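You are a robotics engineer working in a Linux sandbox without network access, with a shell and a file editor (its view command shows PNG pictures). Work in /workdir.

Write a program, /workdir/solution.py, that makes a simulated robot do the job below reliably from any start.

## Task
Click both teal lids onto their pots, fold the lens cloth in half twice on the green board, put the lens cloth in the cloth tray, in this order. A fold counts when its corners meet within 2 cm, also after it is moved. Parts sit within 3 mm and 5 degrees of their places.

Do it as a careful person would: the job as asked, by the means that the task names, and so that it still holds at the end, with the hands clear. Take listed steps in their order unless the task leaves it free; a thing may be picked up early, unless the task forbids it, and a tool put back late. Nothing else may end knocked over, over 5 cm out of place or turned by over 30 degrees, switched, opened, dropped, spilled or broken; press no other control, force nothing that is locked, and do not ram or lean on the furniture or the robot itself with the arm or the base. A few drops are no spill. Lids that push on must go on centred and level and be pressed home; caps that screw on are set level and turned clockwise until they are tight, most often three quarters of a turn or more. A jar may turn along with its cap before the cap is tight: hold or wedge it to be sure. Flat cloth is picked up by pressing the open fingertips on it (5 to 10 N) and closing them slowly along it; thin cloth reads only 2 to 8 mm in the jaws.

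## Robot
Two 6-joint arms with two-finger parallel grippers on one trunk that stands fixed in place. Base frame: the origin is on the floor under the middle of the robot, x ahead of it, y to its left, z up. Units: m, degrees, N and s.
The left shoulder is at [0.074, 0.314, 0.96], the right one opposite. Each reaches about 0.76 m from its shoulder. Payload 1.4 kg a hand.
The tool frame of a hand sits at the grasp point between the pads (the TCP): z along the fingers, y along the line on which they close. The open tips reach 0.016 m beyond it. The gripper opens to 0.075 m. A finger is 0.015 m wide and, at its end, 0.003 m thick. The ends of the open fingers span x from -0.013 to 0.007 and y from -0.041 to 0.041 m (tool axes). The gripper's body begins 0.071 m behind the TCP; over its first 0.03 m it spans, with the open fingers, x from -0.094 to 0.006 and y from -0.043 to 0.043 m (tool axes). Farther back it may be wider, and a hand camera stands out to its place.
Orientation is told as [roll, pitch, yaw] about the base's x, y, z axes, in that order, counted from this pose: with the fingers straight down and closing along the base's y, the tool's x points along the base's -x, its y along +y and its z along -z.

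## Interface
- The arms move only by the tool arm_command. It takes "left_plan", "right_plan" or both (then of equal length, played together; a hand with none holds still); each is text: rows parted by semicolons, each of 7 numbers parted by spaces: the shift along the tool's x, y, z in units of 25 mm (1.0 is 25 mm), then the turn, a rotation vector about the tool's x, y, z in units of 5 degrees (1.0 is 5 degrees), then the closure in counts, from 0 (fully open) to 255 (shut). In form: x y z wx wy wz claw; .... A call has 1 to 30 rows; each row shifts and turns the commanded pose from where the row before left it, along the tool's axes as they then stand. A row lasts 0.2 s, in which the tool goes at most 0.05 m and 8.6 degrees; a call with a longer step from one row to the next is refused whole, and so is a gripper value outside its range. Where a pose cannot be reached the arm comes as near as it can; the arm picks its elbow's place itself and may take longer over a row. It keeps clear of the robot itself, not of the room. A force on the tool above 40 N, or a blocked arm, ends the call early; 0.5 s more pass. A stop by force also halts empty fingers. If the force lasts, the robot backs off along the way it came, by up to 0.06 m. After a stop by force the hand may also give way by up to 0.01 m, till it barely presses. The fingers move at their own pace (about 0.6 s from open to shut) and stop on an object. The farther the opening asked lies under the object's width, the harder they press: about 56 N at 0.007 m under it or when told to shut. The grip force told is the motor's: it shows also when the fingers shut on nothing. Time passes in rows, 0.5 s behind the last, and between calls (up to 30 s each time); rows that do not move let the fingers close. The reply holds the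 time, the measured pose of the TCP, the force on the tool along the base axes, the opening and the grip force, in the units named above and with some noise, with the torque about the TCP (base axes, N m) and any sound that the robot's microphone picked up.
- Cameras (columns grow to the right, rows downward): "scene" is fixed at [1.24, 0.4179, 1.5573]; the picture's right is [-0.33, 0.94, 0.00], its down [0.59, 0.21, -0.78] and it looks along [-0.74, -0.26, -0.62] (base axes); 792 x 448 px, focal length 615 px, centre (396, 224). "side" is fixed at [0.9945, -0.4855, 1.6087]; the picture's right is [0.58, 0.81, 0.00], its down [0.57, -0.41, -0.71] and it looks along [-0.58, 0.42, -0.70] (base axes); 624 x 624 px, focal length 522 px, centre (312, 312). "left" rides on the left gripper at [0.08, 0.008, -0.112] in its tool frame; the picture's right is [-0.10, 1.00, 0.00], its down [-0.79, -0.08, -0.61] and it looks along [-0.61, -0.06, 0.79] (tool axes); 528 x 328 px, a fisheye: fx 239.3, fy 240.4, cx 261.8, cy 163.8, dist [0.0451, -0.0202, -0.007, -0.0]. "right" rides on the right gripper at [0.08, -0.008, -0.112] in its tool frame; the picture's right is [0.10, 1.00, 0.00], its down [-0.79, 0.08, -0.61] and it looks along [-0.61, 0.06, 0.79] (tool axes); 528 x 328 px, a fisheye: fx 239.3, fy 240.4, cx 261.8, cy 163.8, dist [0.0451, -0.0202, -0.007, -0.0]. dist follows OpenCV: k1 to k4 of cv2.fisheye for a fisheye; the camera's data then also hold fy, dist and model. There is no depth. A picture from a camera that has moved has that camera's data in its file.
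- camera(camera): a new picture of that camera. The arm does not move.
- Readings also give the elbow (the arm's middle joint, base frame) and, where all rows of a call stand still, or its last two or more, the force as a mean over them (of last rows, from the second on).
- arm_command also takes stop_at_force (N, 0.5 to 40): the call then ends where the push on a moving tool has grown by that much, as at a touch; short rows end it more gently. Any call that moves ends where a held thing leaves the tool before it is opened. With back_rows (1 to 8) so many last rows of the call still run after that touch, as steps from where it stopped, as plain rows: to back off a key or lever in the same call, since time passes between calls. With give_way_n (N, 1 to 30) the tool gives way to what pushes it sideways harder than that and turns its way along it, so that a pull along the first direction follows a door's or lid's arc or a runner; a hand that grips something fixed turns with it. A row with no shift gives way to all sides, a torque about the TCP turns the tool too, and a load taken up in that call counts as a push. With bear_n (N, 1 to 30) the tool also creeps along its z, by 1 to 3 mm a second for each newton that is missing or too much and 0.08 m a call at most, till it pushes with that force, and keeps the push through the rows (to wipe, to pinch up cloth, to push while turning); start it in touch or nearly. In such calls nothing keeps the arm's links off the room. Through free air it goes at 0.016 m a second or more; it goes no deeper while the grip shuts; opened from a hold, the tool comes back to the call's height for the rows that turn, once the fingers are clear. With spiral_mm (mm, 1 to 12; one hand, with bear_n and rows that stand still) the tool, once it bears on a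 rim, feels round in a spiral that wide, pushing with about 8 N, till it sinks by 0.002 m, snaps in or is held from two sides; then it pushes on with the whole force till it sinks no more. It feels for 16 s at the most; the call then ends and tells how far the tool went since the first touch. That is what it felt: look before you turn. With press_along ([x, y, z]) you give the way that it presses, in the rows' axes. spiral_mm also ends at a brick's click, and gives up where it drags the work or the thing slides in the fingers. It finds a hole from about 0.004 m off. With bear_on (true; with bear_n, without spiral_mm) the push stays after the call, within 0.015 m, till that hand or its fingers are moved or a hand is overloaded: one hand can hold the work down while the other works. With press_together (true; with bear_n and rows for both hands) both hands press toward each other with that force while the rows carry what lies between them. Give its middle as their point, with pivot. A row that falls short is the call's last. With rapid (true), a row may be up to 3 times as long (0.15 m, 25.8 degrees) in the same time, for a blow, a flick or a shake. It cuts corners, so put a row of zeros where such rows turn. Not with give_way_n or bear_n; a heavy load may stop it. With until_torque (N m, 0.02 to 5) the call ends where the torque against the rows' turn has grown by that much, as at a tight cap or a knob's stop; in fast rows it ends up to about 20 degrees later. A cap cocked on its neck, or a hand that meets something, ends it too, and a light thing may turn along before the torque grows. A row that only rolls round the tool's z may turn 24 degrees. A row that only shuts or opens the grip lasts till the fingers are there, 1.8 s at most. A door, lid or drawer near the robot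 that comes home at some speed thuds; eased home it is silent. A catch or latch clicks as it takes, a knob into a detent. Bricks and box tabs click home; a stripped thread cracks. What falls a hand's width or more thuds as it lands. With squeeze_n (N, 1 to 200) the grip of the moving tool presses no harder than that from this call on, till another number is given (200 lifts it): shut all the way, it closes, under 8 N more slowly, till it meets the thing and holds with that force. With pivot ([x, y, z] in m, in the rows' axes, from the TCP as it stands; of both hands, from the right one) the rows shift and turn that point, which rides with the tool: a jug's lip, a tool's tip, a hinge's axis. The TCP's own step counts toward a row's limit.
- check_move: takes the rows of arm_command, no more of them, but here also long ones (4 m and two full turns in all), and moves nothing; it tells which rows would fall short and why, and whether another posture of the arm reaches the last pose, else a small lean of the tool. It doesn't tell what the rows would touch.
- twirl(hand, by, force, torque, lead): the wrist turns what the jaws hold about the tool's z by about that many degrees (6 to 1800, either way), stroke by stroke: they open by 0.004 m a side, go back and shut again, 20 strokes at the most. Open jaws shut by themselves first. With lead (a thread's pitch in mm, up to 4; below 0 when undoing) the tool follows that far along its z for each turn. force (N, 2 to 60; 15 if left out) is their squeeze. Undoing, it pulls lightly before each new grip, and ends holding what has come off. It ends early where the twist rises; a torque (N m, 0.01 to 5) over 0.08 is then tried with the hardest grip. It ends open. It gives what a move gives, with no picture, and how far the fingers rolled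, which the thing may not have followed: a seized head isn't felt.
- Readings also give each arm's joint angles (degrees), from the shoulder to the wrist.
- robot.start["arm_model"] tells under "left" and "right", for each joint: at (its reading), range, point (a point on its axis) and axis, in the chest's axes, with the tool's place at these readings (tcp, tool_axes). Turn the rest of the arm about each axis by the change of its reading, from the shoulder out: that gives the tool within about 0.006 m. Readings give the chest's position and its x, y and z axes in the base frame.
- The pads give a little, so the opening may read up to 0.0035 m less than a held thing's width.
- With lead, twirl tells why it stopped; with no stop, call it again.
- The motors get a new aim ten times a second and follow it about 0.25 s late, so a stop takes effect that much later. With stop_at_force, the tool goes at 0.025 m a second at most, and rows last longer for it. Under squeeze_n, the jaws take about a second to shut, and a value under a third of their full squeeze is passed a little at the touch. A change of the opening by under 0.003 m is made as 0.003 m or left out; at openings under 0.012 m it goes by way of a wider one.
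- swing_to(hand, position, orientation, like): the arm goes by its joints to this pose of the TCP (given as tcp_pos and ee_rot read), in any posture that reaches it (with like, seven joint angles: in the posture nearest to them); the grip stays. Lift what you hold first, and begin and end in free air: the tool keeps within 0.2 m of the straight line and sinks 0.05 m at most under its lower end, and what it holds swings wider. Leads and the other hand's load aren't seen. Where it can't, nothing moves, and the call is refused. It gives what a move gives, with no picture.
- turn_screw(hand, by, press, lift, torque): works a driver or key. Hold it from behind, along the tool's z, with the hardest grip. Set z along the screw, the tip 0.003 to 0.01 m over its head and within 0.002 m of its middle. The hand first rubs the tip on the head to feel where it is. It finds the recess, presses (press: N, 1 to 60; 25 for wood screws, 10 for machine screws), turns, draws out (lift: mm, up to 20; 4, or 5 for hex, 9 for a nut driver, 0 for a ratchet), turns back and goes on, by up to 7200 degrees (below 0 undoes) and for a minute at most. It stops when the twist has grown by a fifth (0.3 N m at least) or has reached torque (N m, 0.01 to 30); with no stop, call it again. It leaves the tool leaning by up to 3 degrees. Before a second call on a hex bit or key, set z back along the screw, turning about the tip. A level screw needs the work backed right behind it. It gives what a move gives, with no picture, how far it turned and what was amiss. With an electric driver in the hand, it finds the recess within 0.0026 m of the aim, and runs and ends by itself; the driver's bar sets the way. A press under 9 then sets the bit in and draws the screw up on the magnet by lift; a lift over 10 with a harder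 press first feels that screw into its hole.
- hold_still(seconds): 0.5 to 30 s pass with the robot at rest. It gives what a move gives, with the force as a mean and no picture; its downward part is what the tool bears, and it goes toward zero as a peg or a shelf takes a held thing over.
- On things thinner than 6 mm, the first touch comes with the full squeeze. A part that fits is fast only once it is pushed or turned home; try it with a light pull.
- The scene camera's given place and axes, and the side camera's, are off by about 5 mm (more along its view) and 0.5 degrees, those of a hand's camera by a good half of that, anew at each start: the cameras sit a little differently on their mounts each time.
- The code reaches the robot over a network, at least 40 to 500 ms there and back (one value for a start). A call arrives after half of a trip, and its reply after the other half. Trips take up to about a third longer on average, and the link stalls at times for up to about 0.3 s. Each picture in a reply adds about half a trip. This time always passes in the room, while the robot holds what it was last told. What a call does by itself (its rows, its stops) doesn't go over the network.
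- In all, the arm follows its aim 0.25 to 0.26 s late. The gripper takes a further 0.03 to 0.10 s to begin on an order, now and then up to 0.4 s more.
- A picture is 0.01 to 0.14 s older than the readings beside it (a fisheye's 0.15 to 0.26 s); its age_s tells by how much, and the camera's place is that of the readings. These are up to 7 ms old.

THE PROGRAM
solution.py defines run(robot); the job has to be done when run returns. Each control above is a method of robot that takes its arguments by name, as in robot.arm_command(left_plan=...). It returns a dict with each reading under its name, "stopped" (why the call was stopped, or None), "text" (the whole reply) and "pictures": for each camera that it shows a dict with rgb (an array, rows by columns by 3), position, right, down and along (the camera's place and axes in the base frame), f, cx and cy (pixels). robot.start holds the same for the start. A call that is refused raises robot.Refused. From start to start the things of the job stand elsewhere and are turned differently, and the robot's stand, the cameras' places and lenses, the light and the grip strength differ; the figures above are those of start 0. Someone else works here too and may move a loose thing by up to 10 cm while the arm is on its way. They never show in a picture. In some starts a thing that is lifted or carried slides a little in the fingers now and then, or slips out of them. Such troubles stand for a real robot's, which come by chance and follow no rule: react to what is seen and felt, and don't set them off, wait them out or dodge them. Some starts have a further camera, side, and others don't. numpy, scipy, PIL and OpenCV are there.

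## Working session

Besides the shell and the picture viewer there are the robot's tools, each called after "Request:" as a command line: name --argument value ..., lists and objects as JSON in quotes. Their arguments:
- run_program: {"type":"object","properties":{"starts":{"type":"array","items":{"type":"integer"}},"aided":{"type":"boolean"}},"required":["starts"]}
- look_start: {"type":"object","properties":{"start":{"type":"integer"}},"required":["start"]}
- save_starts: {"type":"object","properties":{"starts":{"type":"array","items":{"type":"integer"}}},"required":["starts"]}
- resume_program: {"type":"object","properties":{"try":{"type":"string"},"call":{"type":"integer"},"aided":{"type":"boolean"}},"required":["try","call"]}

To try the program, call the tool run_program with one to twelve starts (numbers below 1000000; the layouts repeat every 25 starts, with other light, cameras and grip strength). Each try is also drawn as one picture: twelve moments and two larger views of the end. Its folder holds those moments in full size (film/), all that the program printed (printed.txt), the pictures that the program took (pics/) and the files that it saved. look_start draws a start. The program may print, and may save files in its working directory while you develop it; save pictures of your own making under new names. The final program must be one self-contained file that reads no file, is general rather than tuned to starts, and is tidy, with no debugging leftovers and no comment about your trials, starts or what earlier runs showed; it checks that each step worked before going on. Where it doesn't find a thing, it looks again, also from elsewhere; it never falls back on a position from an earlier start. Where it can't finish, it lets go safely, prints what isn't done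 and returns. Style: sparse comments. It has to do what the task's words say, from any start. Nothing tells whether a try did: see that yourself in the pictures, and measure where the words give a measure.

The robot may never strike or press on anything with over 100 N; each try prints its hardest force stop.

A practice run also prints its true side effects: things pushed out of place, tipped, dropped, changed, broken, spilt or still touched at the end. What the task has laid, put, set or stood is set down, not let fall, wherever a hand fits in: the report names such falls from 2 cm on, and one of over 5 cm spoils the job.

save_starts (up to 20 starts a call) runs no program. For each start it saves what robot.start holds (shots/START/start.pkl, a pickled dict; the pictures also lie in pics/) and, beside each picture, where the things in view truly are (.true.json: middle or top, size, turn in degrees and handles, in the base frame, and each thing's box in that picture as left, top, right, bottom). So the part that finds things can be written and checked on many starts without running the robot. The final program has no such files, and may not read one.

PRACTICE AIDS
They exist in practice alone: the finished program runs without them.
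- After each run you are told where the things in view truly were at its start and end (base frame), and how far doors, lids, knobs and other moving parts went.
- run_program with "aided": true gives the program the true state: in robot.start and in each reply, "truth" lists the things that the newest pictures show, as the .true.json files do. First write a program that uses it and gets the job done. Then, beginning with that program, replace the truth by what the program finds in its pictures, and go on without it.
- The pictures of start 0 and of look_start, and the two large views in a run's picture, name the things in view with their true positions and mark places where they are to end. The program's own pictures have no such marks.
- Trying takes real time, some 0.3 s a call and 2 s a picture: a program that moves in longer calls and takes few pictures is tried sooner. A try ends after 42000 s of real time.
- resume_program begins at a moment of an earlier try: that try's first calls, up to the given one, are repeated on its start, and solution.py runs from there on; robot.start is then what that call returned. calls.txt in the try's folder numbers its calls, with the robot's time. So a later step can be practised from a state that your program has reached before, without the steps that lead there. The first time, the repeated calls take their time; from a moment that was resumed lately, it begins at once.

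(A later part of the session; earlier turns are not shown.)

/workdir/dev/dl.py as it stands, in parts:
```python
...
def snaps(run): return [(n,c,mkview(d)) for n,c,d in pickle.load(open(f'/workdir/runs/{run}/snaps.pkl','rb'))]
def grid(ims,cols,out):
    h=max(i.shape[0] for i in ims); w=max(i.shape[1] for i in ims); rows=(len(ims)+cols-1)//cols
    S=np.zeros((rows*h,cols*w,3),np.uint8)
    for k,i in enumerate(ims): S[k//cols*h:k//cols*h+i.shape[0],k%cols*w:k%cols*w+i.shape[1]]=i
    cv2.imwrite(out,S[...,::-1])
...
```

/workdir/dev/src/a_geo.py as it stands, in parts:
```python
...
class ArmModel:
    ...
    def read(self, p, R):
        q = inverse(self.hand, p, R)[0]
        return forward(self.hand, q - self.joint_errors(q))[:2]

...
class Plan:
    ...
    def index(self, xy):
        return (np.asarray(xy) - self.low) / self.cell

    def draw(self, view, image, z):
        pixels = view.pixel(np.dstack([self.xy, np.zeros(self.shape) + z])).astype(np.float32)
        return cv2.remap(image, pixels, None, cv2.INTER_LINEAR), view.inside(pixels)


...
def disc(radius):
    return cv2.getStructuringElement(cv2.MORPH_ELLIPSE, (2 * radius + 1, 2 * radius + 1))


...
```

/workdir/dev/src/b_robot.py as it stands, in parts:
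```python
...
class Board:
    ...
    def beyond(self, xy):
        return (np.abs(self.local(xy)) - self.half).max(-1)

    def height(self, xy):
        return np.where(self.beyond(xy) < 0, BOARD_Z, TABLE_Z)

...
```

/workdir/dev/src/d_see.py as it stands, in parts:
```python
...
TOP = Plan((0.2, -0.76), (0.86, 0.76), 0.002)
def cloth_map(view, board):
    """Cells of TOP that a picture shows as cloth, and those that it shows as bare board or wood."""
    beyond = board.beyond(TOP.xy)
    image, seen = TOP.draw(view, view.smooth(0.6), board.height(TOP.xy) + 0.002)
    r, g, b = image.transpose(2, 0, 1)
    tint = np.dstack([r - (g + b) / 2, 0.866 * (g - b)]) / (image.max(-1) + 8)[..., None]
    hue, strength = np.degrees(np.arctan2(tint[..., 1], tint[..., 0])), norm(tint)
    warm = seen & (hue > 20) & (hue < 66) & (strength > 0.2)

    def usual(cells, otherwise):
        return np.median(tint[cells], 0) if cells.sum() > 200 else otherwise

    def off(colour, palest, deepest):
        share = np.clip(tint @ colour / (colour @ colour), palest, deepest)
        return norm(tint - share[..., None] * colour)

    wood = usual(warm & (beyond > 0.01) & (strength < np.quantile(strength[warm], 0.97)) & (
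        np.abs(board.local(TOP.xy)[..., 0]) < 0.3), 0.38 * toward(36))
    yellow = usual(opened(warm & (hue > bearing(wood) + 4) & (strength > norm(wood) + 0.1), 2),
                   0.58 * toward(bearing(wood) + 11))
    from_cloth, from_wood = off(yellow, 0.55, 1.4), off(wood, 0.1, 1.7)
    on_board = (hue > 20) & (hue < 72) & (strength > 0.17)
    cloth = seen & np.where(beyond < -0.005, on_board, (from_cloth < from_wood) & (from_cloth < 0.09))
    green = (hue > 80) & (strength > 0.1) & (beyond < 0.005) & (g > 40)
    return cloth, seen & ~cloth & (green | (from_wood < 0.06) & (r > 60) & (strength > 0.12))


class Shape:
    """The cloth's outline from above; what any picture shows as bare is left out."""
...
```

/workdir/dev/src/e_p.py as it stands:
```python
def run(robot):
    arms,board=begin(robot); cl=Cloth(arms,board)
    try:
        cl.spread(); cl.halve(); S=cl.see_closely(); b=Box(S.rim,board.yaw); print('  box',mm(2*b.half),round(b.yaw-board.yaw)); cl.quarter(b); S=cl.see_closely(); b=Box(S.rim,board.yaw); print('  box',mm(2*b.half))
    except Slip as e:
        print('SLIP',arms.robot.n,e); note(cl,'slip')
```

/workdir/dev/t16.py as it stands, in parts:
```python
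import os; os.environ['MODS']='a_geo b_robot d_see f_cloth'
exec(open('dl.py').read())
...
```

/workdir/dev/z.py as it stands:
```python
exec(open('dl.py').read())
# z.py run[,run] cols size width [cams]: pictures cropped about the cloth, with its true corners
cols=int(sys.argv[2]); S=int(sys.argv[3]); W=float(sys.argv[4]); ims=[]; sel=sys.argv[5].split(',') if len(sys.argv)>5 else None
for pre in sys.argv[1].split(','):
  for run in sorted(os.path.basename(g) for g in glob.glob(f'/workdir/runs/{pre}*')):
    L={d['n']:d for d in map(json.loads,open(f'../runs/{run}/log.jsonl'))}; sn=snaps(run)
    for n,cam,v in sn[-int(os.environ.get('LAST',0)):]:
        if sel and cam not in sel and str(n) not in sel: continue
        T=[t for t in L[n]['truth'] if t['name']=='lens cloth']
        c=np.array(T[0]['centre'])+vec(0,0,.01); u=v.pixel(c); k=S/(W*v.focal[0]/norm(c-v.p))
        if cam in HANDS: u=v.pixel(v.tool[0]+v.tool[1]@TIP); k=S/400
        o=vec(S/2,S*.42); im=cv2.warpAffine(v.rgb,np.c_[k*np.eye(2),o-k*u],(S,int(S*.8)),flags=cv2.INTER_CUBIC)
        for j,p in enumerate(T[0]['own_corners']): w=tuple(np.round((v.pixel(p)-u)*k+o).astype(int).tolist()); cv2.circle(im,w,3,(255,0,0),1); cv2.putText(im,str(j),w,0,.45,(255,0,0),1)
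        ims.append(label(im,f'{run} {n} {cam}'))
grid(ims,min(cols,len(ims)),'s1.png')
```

Request:
run_program --starts '[0,2,4,17]' --aided true

```text
start 0: the program ran to its end; ended at 80 s after 40 calls; force stops 0; side effects: optics cloth is still touched; picture: runs/040_start0/film.png
truly, at the start (base frame, m): lens pad holder middle [0.554, 0.279, 0.774], turned -89.0 degrees; teal lid middle [0.434, 0.369, 0.756], turned -79.0 degrees; teal lid middle [0.454, 0.281, 0.756], turned -73.0 degrees; lens cloth middle [0.469, -0.308, 0.77], its own corners [[0.567, -0.278, 0.751], [0.519, -0.367, 0.751], [0.489, -0.356, 0.781], [0.36, -0.224, 0.751]], 30% lying open; green board top [0.494, -0.007, 0.762], turned -92.0 degrees; cloth tray top [0.45, 0.581, 0.754], turned -89.0 degrees; green board middle [0.494, -0.007, 0.756], turned -92.0 degrees; cloth tray middle [0.45, 0.581, 0.76], turned -89.0 degrees
truly, at the end (base frame, m): lens pad holder middle [0.554, 0.279, 0.774], turned -89.0 degrees; teal lid middle [0.434, 0.369, 0.756], turned -79.0 degrees; teal lid middle [0.454, 0.281, 0.756], turned -73.0 degrees; lens cloth middle [0.364, -0.035, 0.771], its own corners [[0.518, -0.084, 0.763], [0.344, 0.135, 0.763], [0.326, 0.082, 0.769], [0.396, -0.169, 0.763]], 40% lying open; green board top [0.494, -0.007, 0.762], turned -92.0 degrees; cloth tray top [0.45, 0.581, 0.754], turned -89.0 degrees; green board middle [0.494, -0.007, 0.756], turned -92.0 degrees; relay middle [0.649, -0.296, 0.765], turned -82.0 degrees; relay middle [0.685, -0.291, 0.765], turned -82.0 degrees; terminal block middle [0.657, -0.338, 0.76], turned -82.0 degrees; open parts tray middle [0.675, -0.335, 0.767], turned -82.0 degrees; terminal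 block middle [0.689, -0.333, 0.76], turned -82.0 degrees; water bottle middle [0.798, -0.212, 0.864], turned -125.0 degrees; capacitor middle [0.664, -0.379, 0.77], turned -82.0 degrees; capacitor middle [0.697, -0.374, 0.77], turned -82.0 degrees; cordless keyboard middle [0.845, 0.025, 0.764], turned -92.0 degrees
  corner [350, -225] 87 [86, 110] side 1 pull -73
  [10] pinch right yaw -73 tilt 0.0 off [-2, 2, 3] w 0.0067
[18] t36 trail [[-107, -131], [-88, -6], [-110, -82], [-46, -257]] open 0.26 top 56 r:w0.0023
  tail [395, -8] 93 [126, 90] from hand 253 x -93
  [26] pinch left yaw -47 tilt 0.0 off [1, 1, 5] w 0.0058
[36] t73 triangle [[32, -75], [-150, 136], [-166, 82], [-86, -166]] open 0.4 top 41 l:w0.0056
  apex [519, -89] 63 [158, 38] from hand 281
SLIP 39 the cloth was moved
[40] t79 slip [[32, -75], [-151, 136], [-167, 82], [-86, -166]] open 0.4 top 41 l:w0.0056

start 2: the program ran to its end; ended at 75 s after 40 calls; force stops 0; side effects: optics cloth is still touched; picture: runs/040_start2/film.png
truly, at the start (base frame, m): lens pad holder middle [0.572, 0.31, 0.774], turned 7.0 degrees; teal lid middle [0.448, 0.355, 0.756], turned -97.0 degrees; teal lid middle [0.429, 0.282, 0.756], turned -96.0 degrees; lens cloth middle [0.476, -0.309, 0.769], its own corners [[0.568, -0.243, 0.757], [0.55, -0.348, 0.751], [0.53, -0.355, 0.769], [0.346, -0.274, 0.753]], 29% lying open; green board top [0.541, 0.052, 0.762], turned -89.0 degrees; cloth tray top [0.47, 0.565, 0.754], turned -73.0 degrees; cloth tray middle [0.47, 0.565, 0.76], turned -73.0 degrees; green board middle [0.541, 0.052, 0.756], turned -89.0 degrees
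truly, at the end (base frame, m): lens pad holder middle [0.572, 0.31, 0.774], turned 7.0 degrees; teal lid middle [0.448, 0.355, 0.756], turned -97.0 degrees; teal lid middle [0.429, 0.282, 0.756], turned -96.0 degrees; lens cloth middle [0.422, 0.019, 0.773], its own corners [[0.564, 0.008, 0.763], [0.382, 0.18, 0.771], [0.466, 0.104, 0.778], [0.478, -0.105, 0.767]], 40% lying open; green board top [0.541, 0.052, 0.762], turned -89.0 degrees; cloth tray top [0.47, 0.565, 0.754], turned -73.0 degrees; green board middle [0.541, 0.052, 0.756], turned -89.0 degrees; relay middle [0.649, -0.296, 0.765], turned -82.0 degrees; cordless keyboard middle [0.845, 0.025, 0.764], turned -92.0 degrees; relay middle [0.685, -0.291, 0.765], turned -82.0 degrees; water bottle middle [0.798, -0.212, 0.864], turned -125.0 degrees; open parts tray middle [0.675, -0.335, 0.767], turned -82.0 degrees; bottle cap middle [0.798, -0.212, 0.971], turned -125.0 degrees; capacitor middle [0.664, -0.379, 0.77], turned -82.0 degrees; capacitor middle [0.697, -0.375, 0.77], turned -82.0 degrees; hard mouse mat middle [0.85, -0.265, 0.751], turned -94.0 degrees
  corner [327, -277] 77 [76, 118] side 1 pull -59
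  [10] pinch right yaw -59 tilt 0.0 off [2, 3, 4] w 0.0073
[18] t35 trail [[-97, -137], [-38, -26], [7, -114], [-52, -248]] open 0.25 top 55 r:w0.0021
  tail [482, 30] 84 [144, 58] from hand 237 x -49
  [26] pinch left yaw -59 tilt 12.5 off [-2, -1, 1] w 0.0021
[36] t68 triangle [[32, -47], [-145, 131], [-63, 52], [-58, -157]] open 0.4 top 34 l:w0.0021
  apex [551, 1] 93 [206, 132] from hand 236
SLIP 39 the cloth was moved
[40] t74 slip [[32, -47], [-145, 131], [-63, 52], [-58, -157]] open 0.4 top 34 l:w0.0021

start 4: the program ran to its end; ended at 70 s after 42 calls; force stops 0; side effects: optics cloth is still touched; picture: runs/040_start4/film.png
truly, at the start (base frame, m): lens pad holder middle [0.509, 0.213, 0.774], turned 112.0 degrees; teal lid middle [0.382, 0.276, 0.756], turned -100.0 degrees; teal lid middle [0.393, 0.153, 0.756], turned -74.0 degrees; lens cloth middle [0.418, -0.41, 0.772], its own corners [[0.516, -0.393, 0.751], [0.463, -0.47, 0.752], [0.437, -0.455, 0.792], [0.312, -0.302, 0.751]], 30% lying open; green board top [0.468, -0.102, 0.762], turned -84.0 degrees; cloth tray top [0.385, 0.45, 0.754], turned -92.0 degrees; cloth tray middle [0.385, 0.45, 0.76], turned -92.0 degrees; green board middle [0.468, -0.102, 0.756], turned -84.0 degrees; memory chip middle [0.604, 0.594, 0.757], turned -90.0 degrees; microchip middle [0.604, 0.646, 0.757], turned -90.0 degrees
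truly, at the end (base frame, m): lens pad holder middle [0.509, 0.213, 0.774], turned 112.0 degrees; teal lid middle [0.382, 0.276, 0.756], turned -100.0 degrees; teal lid middle [0.393, 0.153, 0.756], turned -74.0 degrees; lens cloth middle [0.368, -0.115, 0.768], its own corners [[0.458, -0.113, 0.763], [0.294, 0.065, 0.769], [0.539, -0.071, 0.763], [0.407, -0.273, 0.763]], 56% lying open; green board top [0.468, -0.102, 0.762], turned -84.0 degrees; cloth tray top [0.385, 0.45, 0.754], turned -92.0 degrees; green board middle [0.468, -0.102, 0.756], turned -84.0 degrees; cordless keyboard middle [0.795, -0.075, 0.764], turned -92.0 degrees; relay middle [0.599, -0.396, 0.765], turned -82.0 degrees; relay middle [0.635, -0.391, 0.765], turned -82.0 degrees; water bottle middle [0.748, -0.312, 0.864], turned -125.0 degrees; terminal block middle [0.607, -0.438, 0.76], turned -82.0 degrees; open parts tray middle [0.625, -0.435, 0.767], turned -82.0 degrees; terminal block middle [0.639, -0.433, 0.76], turned -82.0 degrees; bottle cap middle [0.748, -0.312, 0.971], turned -125.0 degrees; hard mouse mat middle [0.8, -0.365, 0.751], turned -94.0 degrees
  corner [308, -309] 87 [92, 156] side 1 pull -72
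  [10] pinch right yaw 101 tilt 0.0 off [-1, 0, 3] w 0.0014
[18] t31 trail [[-67, -123], [-38, 81], [-96, -1], [-92, -196]] open 0.29 top 52 r:w0.0014
  tail [420, -33] 92 [194, 58] from hand 336 x -39
  closing stopped [0.0085]
  [28] pinch left yaw -46 tilt 12.5 off [1, 1, 7] w 0.002
[38] t64 triangle [[-8, -4], [-156, 187], [76, 31], [-73, -159]] open 0.56 top 35 l:w0.002
  apex [540, -76] 90 [234, 228] from hand 272
SLIP 41 the cloth was moved
[42] t69 slip [[-8, -4], [-156, 187], [76, 31], [-73, -159]] open 0.56 top 35 l:w0.002

start 17: the program ran to its end; ended at 77 s after 40 calls; force stops 0; side effects: optics cloth is still touched; picture: runs/040_start17/film.png
truly, at the start (base frame, m): lens pad holder middle [0.617, 0.142, 0.774], turned 6.0 degrees; teal lid middle [0.499, 0.18, 0.756], turned -89.0 degrees; teal lid middle [0.469, 0.089, 0.756], turned -84.0 degrees; lens cloth middle [0.556, -0.477, 0.769], its own corners [[0.655, -0.427, 0.755], [0.643, -0.528, 0.751], [0.567, -0.592, 0.78], [0.479, -0.406, 0.751]], 30% lying open; green board top [0.567, -0.198, 0.762], turned -96.0 degrees; cloth tray top [0.539, 0.358, 0.754], turned -86.0 degrees; cloth tray middle [0.539, 0.358, 0.76], turned -86.0 degrees; green board middle [0.567, -0.198, 0.756], turned -96.0 degrees
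truly, at the end (base frame, m): lens pad holder middle [0.617, 0.142, 0.774], turned 6.0 degrees; teal lid middle [0.499, 0.18, 0.756], turned -89.0 degrees; teal lid middle [0.469, 0.089, 0.756], turned -84.0 degrees; lens cloth middle [0.449, -0.209, 0.768], its own corners [[0.631, -0.237, 0.763], [0.433, -0.017, 0.773], [0.515, -0.182, 0.763], [0.404, -0.393, 0.761]], 57% lying open; green board top [0.567, -0.198, 0.762], turned -96.0 degrees; cloth tray top [0.539, 0.358, 0.754], turned -86.0 degrees; green board middle [0.567, -0.198, 0.756], turned -96.0 degrees; relay middle [0.699, -0.496, 0.765], turned -82.0 degrees; relay middle [0.735, -0.491, 0.765], turned -82.0 degrees; cordless keyboard middle [0.895, -0.175, 0.764], turned -92.0 degrees; water bottle middle [0.848, -0.412, 0.864], turned -125.0 degrees; terminal block middle [0.707, -0.538, 0.76], turned -82.0 degrees; open parts tray middle [0.725, -0.535, 0.767], turned -82.0 degrees; terminal block middle [0.739, -0.533, 0.76], turned -82.0 degrees; bottle cap middle [0.848, -0.412, 0.971], turned -125.0 degrees; capacitor middle [0.714, -0.579, 0.77], turned -82.0 degrees
  corner [483, -407] 77 [90, 62] side 0 pull -70
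  [10] pinch right yaw -70 tilt 0.0 off [1, 0, 6] w 0.0022
[18] t32 trail [[-127, -100], [-108, 40], [14, -99], [-68, -309]] open 0.33 top 66 r:w0.0022
  tail [473, -149] 92 [150, 98] from hand 300 x -104
  [26] pinch left yaw -36 tilt 40.0 off [-1, 2, 4] w 0.002
[36] t69 triangle [[62, -29], [-159, 167], [-59, 12], [-146, -210]] open 0.57 top 30 l:w0.002
  apex [636, -239] 94 [236, 154] from hand 277
SLIP 39 the cloth was moved
[40] t75 slip [[62, -29], [-159, 167], [-59, 12], [-146, -210]] open 0.57 top 30 l:w0.002
```

```bash
cd /workdir/dev; python3 z.py 040 3 480 0.6; grep -h "tail\|apex\|corner " ../runs/02[23]*/printed.txt
```

```text
  corner [350, -225] 87 [86, 110] side 1 pull -73
  corner [483, -407] 77 [90, 62] side 0 pull -70
  tail [534, -135] 95 [214, 70] from hand 321 x -46
  tail [478, -125] 102 [134, 94] from hand 325 x -103
  apex [653, -214] 87 [256, 278] from hand 280
  corner [328, -277] 78 [76, 118] side 1 pull -59
  tail [406, 46] 97 [72, 106] from hand 255 x -124
  apex [588, 17] 84 [122, 116] from hand 270
  corner [308, -309] 86 [92, 158] side 1 pull -72
  corner [350, -225] 87 [86, 110] side 1 pull -73
  tail [388, 32] 92 [94, 96] from hand 290 x -102
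  apex [542, -37] 95 [286, 86] from hand 281
  corner [338, -345] 93 [74, 80] side 1 pull -96
  tail [368, -121] 85 [56, 52] from hand 275 x -64
  apex [476, -191] 60 [236, 34] from hand 278
  corner [308, -309] 86 [92, 158] side 1 pull -72
  tail [279, -105] 97 [26, 122] from hand 291 x -186
  tail [514, -74] 77 [76, 132] from hand 293 x 51
```

View /workdir/dev/s1.png

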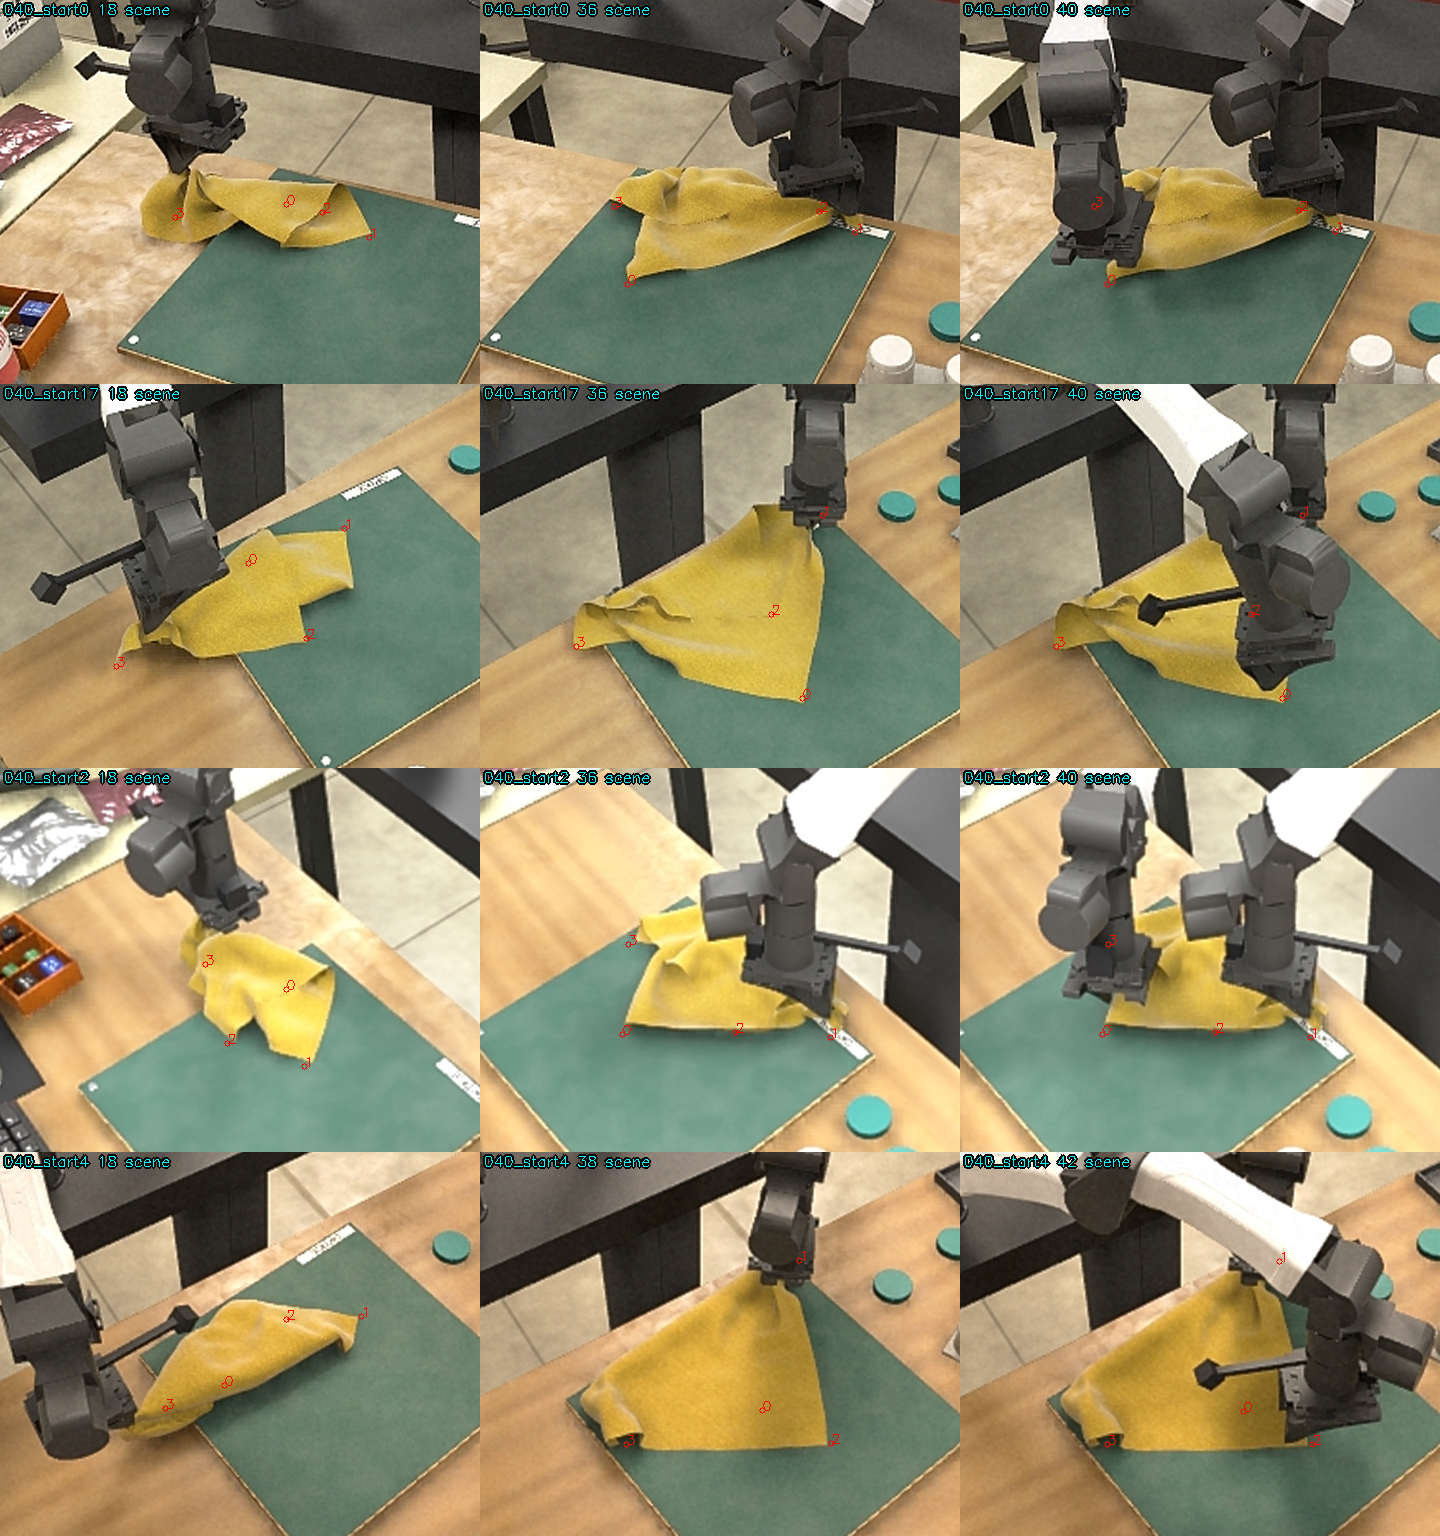

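```bash
cd /workdir/dev; cat > t17.py <<'E'
import os; os.environ['MODS']='a_geo b_robot d_see'
exec(open('dl.py').read())
ims=[]
for s in (0,2,4,17):
    sn=snaps(f'040_start{s}'); m,f,c,y=pickle.load(open(f'cal/{s}.pkl','rb')); B=Board(c,y)
    S=Shape([cloth_map(sn[1][2],B)]); cl,bare=cloth_map(sn[2][2],B)
    im=TOP.draw(sn[2][2],sn[2][2].rgb,B.height(TOP.xy))[0].copy()
    bad=bare&(B.beyond(TOP.xy)<-.005)&(cv2.erode(S.mask.astype(np.uint8),disc(4))>0); print(bad.sum(), np.median(im[bad],0)); im[bad]=(255,0,0)
    i=TOP.index(c).astype(int); ims.append(cv2.resize(im[i[1]-110:i[1]+110,max(0,i[0]-110):i[0]+110],None,fx=2,fy=2))
grid(ims,4,'s1.png')
E
python3 t17.py
```

```text
114 [64. 59. 53.]
92 [73. 69. 58.]
425 [124. 115. 104.]
332 [65. 61. 53.]
```

View /workdir/dev/s1.png

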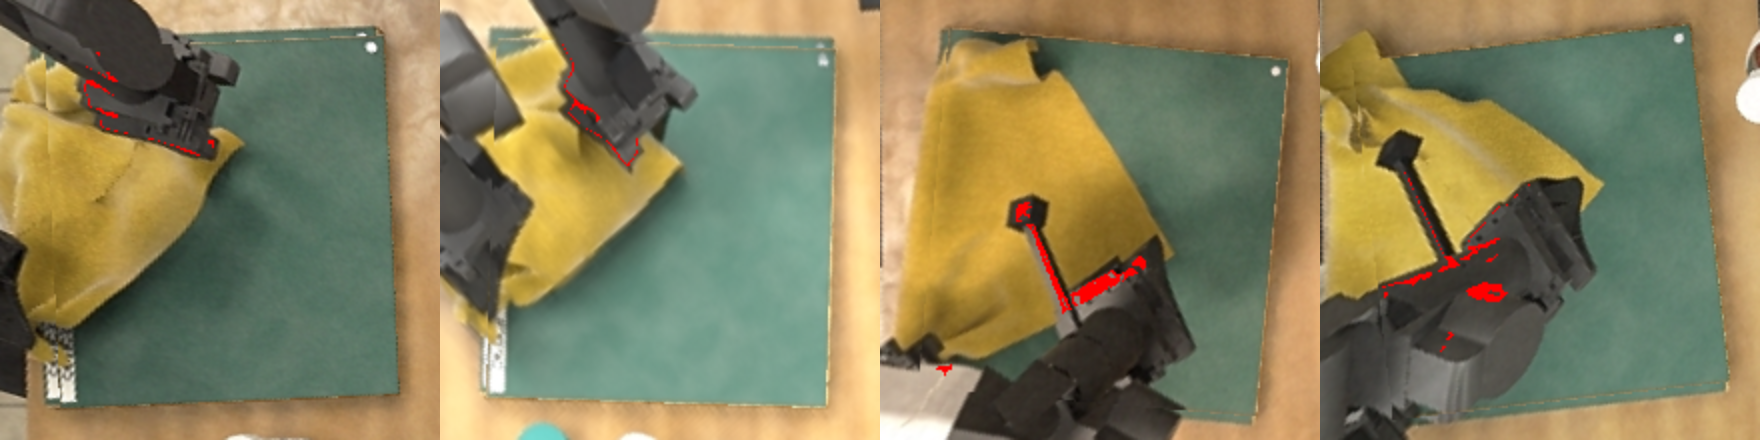

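```bash
cd /workdir/dev; python3 - <<'E'
s=open('src/d_see.py').read()
s=s.replace('''    return cloth, seen & ~cloth & (green | (from_wood < 0.06) & (r > 60) & (strength > 0.12))''','''    return cloth, seen & ~cloth & (green | (from_wood < 0.06) & (r > 60) & (strength > 0.12) & (beyond > -0.005))''')
open('src/d_see.py','w').write(s)
E
./b e_p.py
```

```text
built
```

Request:
run_program --starts '[0,2,4,17]' --aided true

```text
start 0: the program ran to its end; ended at 21 s after 13 calls; force stops 0; side effects: optics cloth is still touched; picture: runs/041_start0/film.png
truly, at the start (base frame, m): lens pad holder middle [0.554, 0.279, 0.774], turned -89.0 degrees; teal lid middle [0.434, 0.369, 0.756], turned -79.0 degrees; teal lid middle [0.454, 0.281, 0.756], turned -73.0 degrees; lens cloth middle [0.469, -0.308, 0.77], its own corners [[0.567, -0.278, 0.751], [0.519, -0.367, 0.751], [0.489, -0.356, 0.781], [0.36, -0.224, 0.751]], 30% lying open; green board top [0.494, -0.007, 0.762], turned -92.0 degrees; cloth tray top [0.45, 0.581, 0.754], turned -89.0 degrees; green board middle [0.494, -0.007, 0.756], turned -92.0 degrees; cloth tray middle [0.45, 0.581, 0.76], turned -89.0 degrees
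truly, at the end (base frame, m): lens pad holder middle [0.554, 0.279, 0.774], turned -89.0 degrees; teal lid middle [0.434, 0.369, 0.756], turned -79.0 degrees; teal lid middle [0.454, 0.281, 0.756], turned -73.0 degrees; lens cloth middle [0.469, -0.303, 0.764], its own corners [[0.57, -0.272, 0.756], [0.522, -0.37, 0.751], [0.489, -0.345, 0.779], [0.355, -0.232, 0.751]], 30% lying open; green board top [0.494, -0.007, 0.762], turned -92.0 degrees; cloth tray top [0.45, 0.581, 0.754], turned -89.0 degrees; relay middle [0.649, -0.296, 0.765], turned -82.0 degrees; terminal block middle [0.657, -0.338, 0.76], turned -82.0 degrees; open parts tray middle [0.675, -0.335, 0.767], turned -82.0 degrees; capacitor middle [0.664, -0.379, 0.77], turned -82.0 degrees; relay middle [0.685, -0.291, 0.765], turned -82.0 degrees; terminal block middle [0.689, -0.333, 0.76], turned -82.0 degrees; green board middle [0.494, -0.007, 0.756], turned -92.0 degrees; capacitor middle [0.697, -0.374, 0.77], turned -82.0 degrees; antistatic bag middle [0.55, -0.535, 0.77], turned -78.0 degrees; antistatic bag middle [0.38, -0.56, 0.761], turned -100.0 degrees
  corner [350, -225] 87 [86, 110] side 1 pull -73
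  [10] pinch right yaw -73 tilt 0.0 off [-2, 2, 4] w 0.0
SLIP 12 the cloth is not in the fingers
[13] t21 slip [[92, -261], [48, -361], [14, -337], [-124, -230]] open 0.3 top 38 r:w0.0

start 2: the program ran to its end; ended at 51 s after 28 calls; force stops 0; side effects: optics cloth is still touched; picture: runs/041_start2/film.png
truly, at the start (base frame, m): lens pad holder middle [0.572, 0.31, 0.774], turned 7.0 degrees; teal lid middle [0.448, 0.355, 0.756], turned -97.0 degrees; teal lid middle [0.429, 0.282, 0.756], turned -96.0 degrees; lens cloth middle [0.476, -0.309, 0.769], its own corners [[0.568, -0.243, 0.757], [0.55, -0.348, 0.751], [0.53, -0.355, 0.769], [0.346, -0.274, 0.753]], 29% lying open; green board top [0.541, 0.052, 0.762], turned -89.0 degrees; cloth tray top [0.47, 0.565, 0.754], turned -73.0 degrees; cloth tray middle [0.47, 0.565, 0.76], turned -73.0 degrees; green board middle [0.541, 0.052, 0.756], turned -89.0 degrees
truly, at the end (base frame, m): lens pad holder middle [0.572, 0.31, 0.774], turned 7.0 degrees; teal lid middle [0.448, 0.355, 0.756], turned -97.0 degrees; teal lid middle [0.429, 0.282, 0.756], turned -96.0 degrees; lens cloth middle [0.454, -0.14, 0.776], its own corners [[0.41, -0.038, 0.763], [0.423, -0.009, 0.767], [0.458, -0.077, 0.77], [0.503, -0.256, 0.751]], 28% lying open; green board top [0.541, 0.052, 0.762], turned -89.0 degrees; cloth tray top [0.47, 0.565, 0.754], turned -73.0 degrees; green board middle [0.541, 0.052, 0.756], turned -89.0 degrees; relay middle [0.649, -0.296, 0.765], turned -82.0 degrees; terminal block middle [0.657, -0.338, 0.76], turned -82.0 degrees; relay middle [0.685, -0.291, 0.765], turned -82.0 degrees; open parts tray middle [0.675, -0.335, 0.767], turned -82.0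 degrees; terminal block middle [0.689, -0.333, 0.76], turned -82.0 degrees; capacitor middle [0.664, -0.379, 0.77], turned -82.0 degrees; capacitor middle [0.697, -0.375, 0.77], turned -82.0 degrees; water bottle middle [0.798, -0.212, 0.864], turned -125.0 degrees; antistatic bag middle [0.55, -0.535, 0.77], turned -78.0 degrees
  corner [327, -277] 77 [76, 118] side 1 pull -59
  [11] pinch right yaw -59 tilt 0.0 off [3, 1, 4] w 0.0088
[19] t36 trail [[-115, -87], [-104, -50], [-77, -120], [-36, -307]] open 0.28 top 58 r:w0.0018
  tail [421, 1] 65 [42, 30] from hand 211 x -111
  [25] pinch left yaw -38 tilt 7.5 off [-14, 11, 12] w 0.0
SLIP 27 the cloth is not in the fingers
[28] t50 slip [[-123, -88], [-109, -59], [-77, -128], [-37, -309]] open 0.28 top 56 r:w0.0018 l:w0.0

start 4: the program ran to its end; ended at 209 s after 101 calls; force stops 0; side effects: none; picture: runs/041_start4/film.png
truly, at the start (base frame, m): lens pad holder middle [0.509, 0.213, 0.774], turned 112.0 degrees; teal lid middle [0.382, 0.276, 0.756], turned -100.0 degrees; teal lid middle [0.393, 0.153, 0.756], turned -74.0 degrees; lens cloth middle [0.418, -0.41, 0.772], its own corners [[0.516, -0.393, 0.751], [0.463, -0.47, 0.752], [0.437, -0.455, 0.792], [0.312, -0.302, 0.751]], 30% lying open; green board top [0.468, -0.102, 0.762], turned -84.0 degrees; cloth tray top [0.385, 0.45, 0.754], turned -92.0 degrees; cloth tray middle [0.385, 0.45, 0.76], turned -92.0 degrees; green board middle [0.468, -0.102, 0.756], turned -84.0 degrees; memory chip middle [0.604, 0.594, 0.757], turned -90.0 degrees; microchip middle [0.604, 0.646, 0.757], turned -90.0 degrees
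truly, at the end (base frame, m): lens pad holder middle [0.509, 0.213, 0.774], turned 112.0 degrees; teal lid middle [0.382, 0.276, 0.756], turned -100.0 degrees; teal lid middle [0.393, 0.153, 0.756], turned -74.0 degrees; lens cloth middle [0.43, -0.052, 0.768], its own corners [[0.528, -0.101, 0.768], [0.481, -0.091, 0.771], [0.492, -0.112, 0.781], [0.505, -0.093, 0.773]], 27% lying open; green board top [0.468, -0.102, 0.762], turned -84.0 degrees; cloth tray top [0.385, 0.45, 0.754], turned -92.0 degrees; cloth tray middle [0.385, 0.45, 0.76], turned -92.0 degrees; antistatic bag middle [0.33, -0.66, 0.761], turned -100.0 degrees; relay middle [0.599, -0.396, 0.765], turned -82.0 degrees; antistatic bag middle [0.5, -0.635, 0.77], turned -78.0 degrees; terminal block middle [0.607, -0.438, 0.76], turned -82.0 degrees; capacitor middle [0.614, -0.479, 0.77], turned -82.0 degrees; open parts tray middle [0.625, -0.435, 0.767], turned -82.0 degrees; relay middle [0.635, -0.391, 0.765], turned -82.0 degrees; green board middle [0.468, -0.102, 0.756], turned -84.0 degrees; terminal block middle [0.639, -0.433, 0.76], turned -82.0 degrees
  corner [308, -309] 87 [94, 156] side 1 pull -72
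  [10] pinch right yaw 101 tilt 0.0 off [0, 0, 3] w 0.0014
[18] t36 trail [[-112, -135], [-163, 76], [-112, -13], [-82, -212]] open 0.36 top 49 r:w0.0014
  tail [285, -48] 94 [74, 80] from hand 344 x -175
[24] t48 trail [[-27, -128], [-98, 78], [-49, -20], [8, -218]] open 0.33 top 52 r:w0.0014
  tail [360, -41] 96 [78, 82] from hand 344 x -99
  [31] pinch left yaw -13 tilt 2.5 off [0, 0, 7] w 0.0085
[41] t81 triangle [[0, -21], [-161, 190], [75, 33], [-104, -201]] open 0.57 top 30 l:w0.0017
  apex [538, -75] 88 [240, 296] from hand 269
  [49] pinch right yaw 60 tilt 5.0 off [-9, 4, 5] w 0.0017
[57] t112 flat [[90, 174], [-158, 163], [-154, -132], [72, -144]] open 0.81 top 20
  far corner [543, 69] 93 [296, 328]   far corner [547, -254] 95 [328, 264] across 304
  [67] pinch left yaw -90 tilt 0.0 off [0, -1, 6] w 0.002
  [67] pinch right yaw 90 tilt 0.0 off [2, 1, 4] w 0.002
[75] t146 half pairs [0, 0, -1] [-1, -2, -1] open 0.5 top 18
  box [171, 324] -1
  [88] pinch left yaw -41 tilt 38 off [10, 8, 5] w 0.0017
  [88] pinch right yaw 92 tilt 38 off [-13, -3, 1] w 0.0037
[96] t196 quarter GAP 48 rel [[27, -2], [-20, 8], [-9, -13], [4, 6]] open 0.27 top 29
  box [175, 175]

start 17: the program ran to its end; ended at 132 s after 66 calls; force stops 0; side effects: optics cloth is still touched; picture: runs/041_start17/film.png
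truly, at the start (base frame, m): lens pad holder middle [0.617, 0.142, 0.774], turned 6.0 degrees; teal lid middle [0.499, 0.18, 0.756], turned -89.0 degrees; teal lid middle [0.469, 0.089, 0.756], turned -84.0 degrees; lens cloth middle [0.556, -0.477, 0.769], its own corners [[0.655, -0.427, 0.755], [0.643, -0.528, 0.751], [0.567, -0.592, 0.78], [0.479, -0.406, 0.751]], 30% lying open; green board top [0.567, -0.198, 0.762], turned -96.0 degrees; cloth tray top [0.539, 0.358, 0.754], turned -86.0 degrees; cloth tray middle [0.539, 0.358, 0.76], turned -86.0 degrees; green board middle [0.567, -0.198, 0.756], turned -96.0 degrees
truly, at the end (base frame, m): lens pad holder middle [0.617, 0.142, 0.774], turned 6.0 degrees; teal lid middle [0.499, 0.18, 0.756], turned -89.0 degrees; teal lid middle [0.469, 0.089, 0.756], turned -84.0 degrees; lens cloth middle [0.505, -0.189, 0.766], its own corners [[0.379, -0.293, 0.799], [0.432, -0.027, 0.766], [0.673, -0.055, 0.763], [0.609, -0.367, 0.763]], 81% lying open; green board top [0.567, -0.198, 0.762], turned -96.0 degrees; cloth tray top [0.539, 0.358, 0.754], turned -86.0 degrees; green board middle [0.567, -0.198, 0.756], turned -96.0 degrees; relay middle [0.699, -0.496, 0.765], turned -82.0 degrees; relay middle [0.735, -0.491, 0.765], turned -82.0 degrees; terminal block middle [0.707, -0.538, 0.76], turned -82.0 degrees; open parts tray middle [0.725, -0.535, 0.767], turned -82.0 degrees; terminal block middle [0.739, -0.533, 0.76], turned -82.0 degrees; capacitor middle [0.714, -0.579, 0.77], turned -82.0 degrees; capacitor middle [0.747, -0.575, 0.77], turned -82.0 degrees; water bottle middle [0.848, -0.412, 0.864], turned -125.0 degrees; cordless keyboard middle [0.895, -0.175, 0.764], turned -92.0 degrees
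  corner [483, -407] 76 [90, 62] side 0 pull -70
  [10] pinch right yaw -70 tilt 0.0 off [1, 1, 6] w 0.0022
[18] t32 trail [[-130, -52], [-89, 52], [-9, -78], [-92, -301]] open 0.32 top 67 r:w0.0022
  tail [494, -139] 90 [162, 74] from hand 310 x -85
  [26] pinch left yaw -46 tilt 40.0 off [-1, 2, 4] w 0.002
[36] t69 triangle [[43, -40], [-177, 167], [-95, 30], [-170, -192]] open 0.6 top 35 l:w0.0018
  apex [615, -251] 94 [252, 160] from hand 279
  [44] pinch right yaw 38 tilt 12.5 off [-1, 1, 5] w 0.0075
[52] t110 flat [[-184, -132], [-160, 155], [85, 159], [74, -159]] open 0.83 top 21
  far corner [682, -54] 90 [278, 322]   far corner [634, -372] 91 [326, 286] across 302
  closing stopped [0.0275, 0.028]
  [63] pinch left yaw -91 tilt 37.5 off [0, 1, 3] w 0.0
  [63] pinch right yaw 81 tilt 0.0 off [-1, 1, 6] w 0.0018
SLIP 65 the cloth is not in the fingers
[66] t131 slip [[-182, -113], [-159, 157], [83, 156], [55, -161]] open 0.81 top 37 l:w0.0 r:w0.0018
```

```bash
cd /workdir/dev; LAST=5 python3 z.py 041 5 384 0.5
```

```text
(no output)
```

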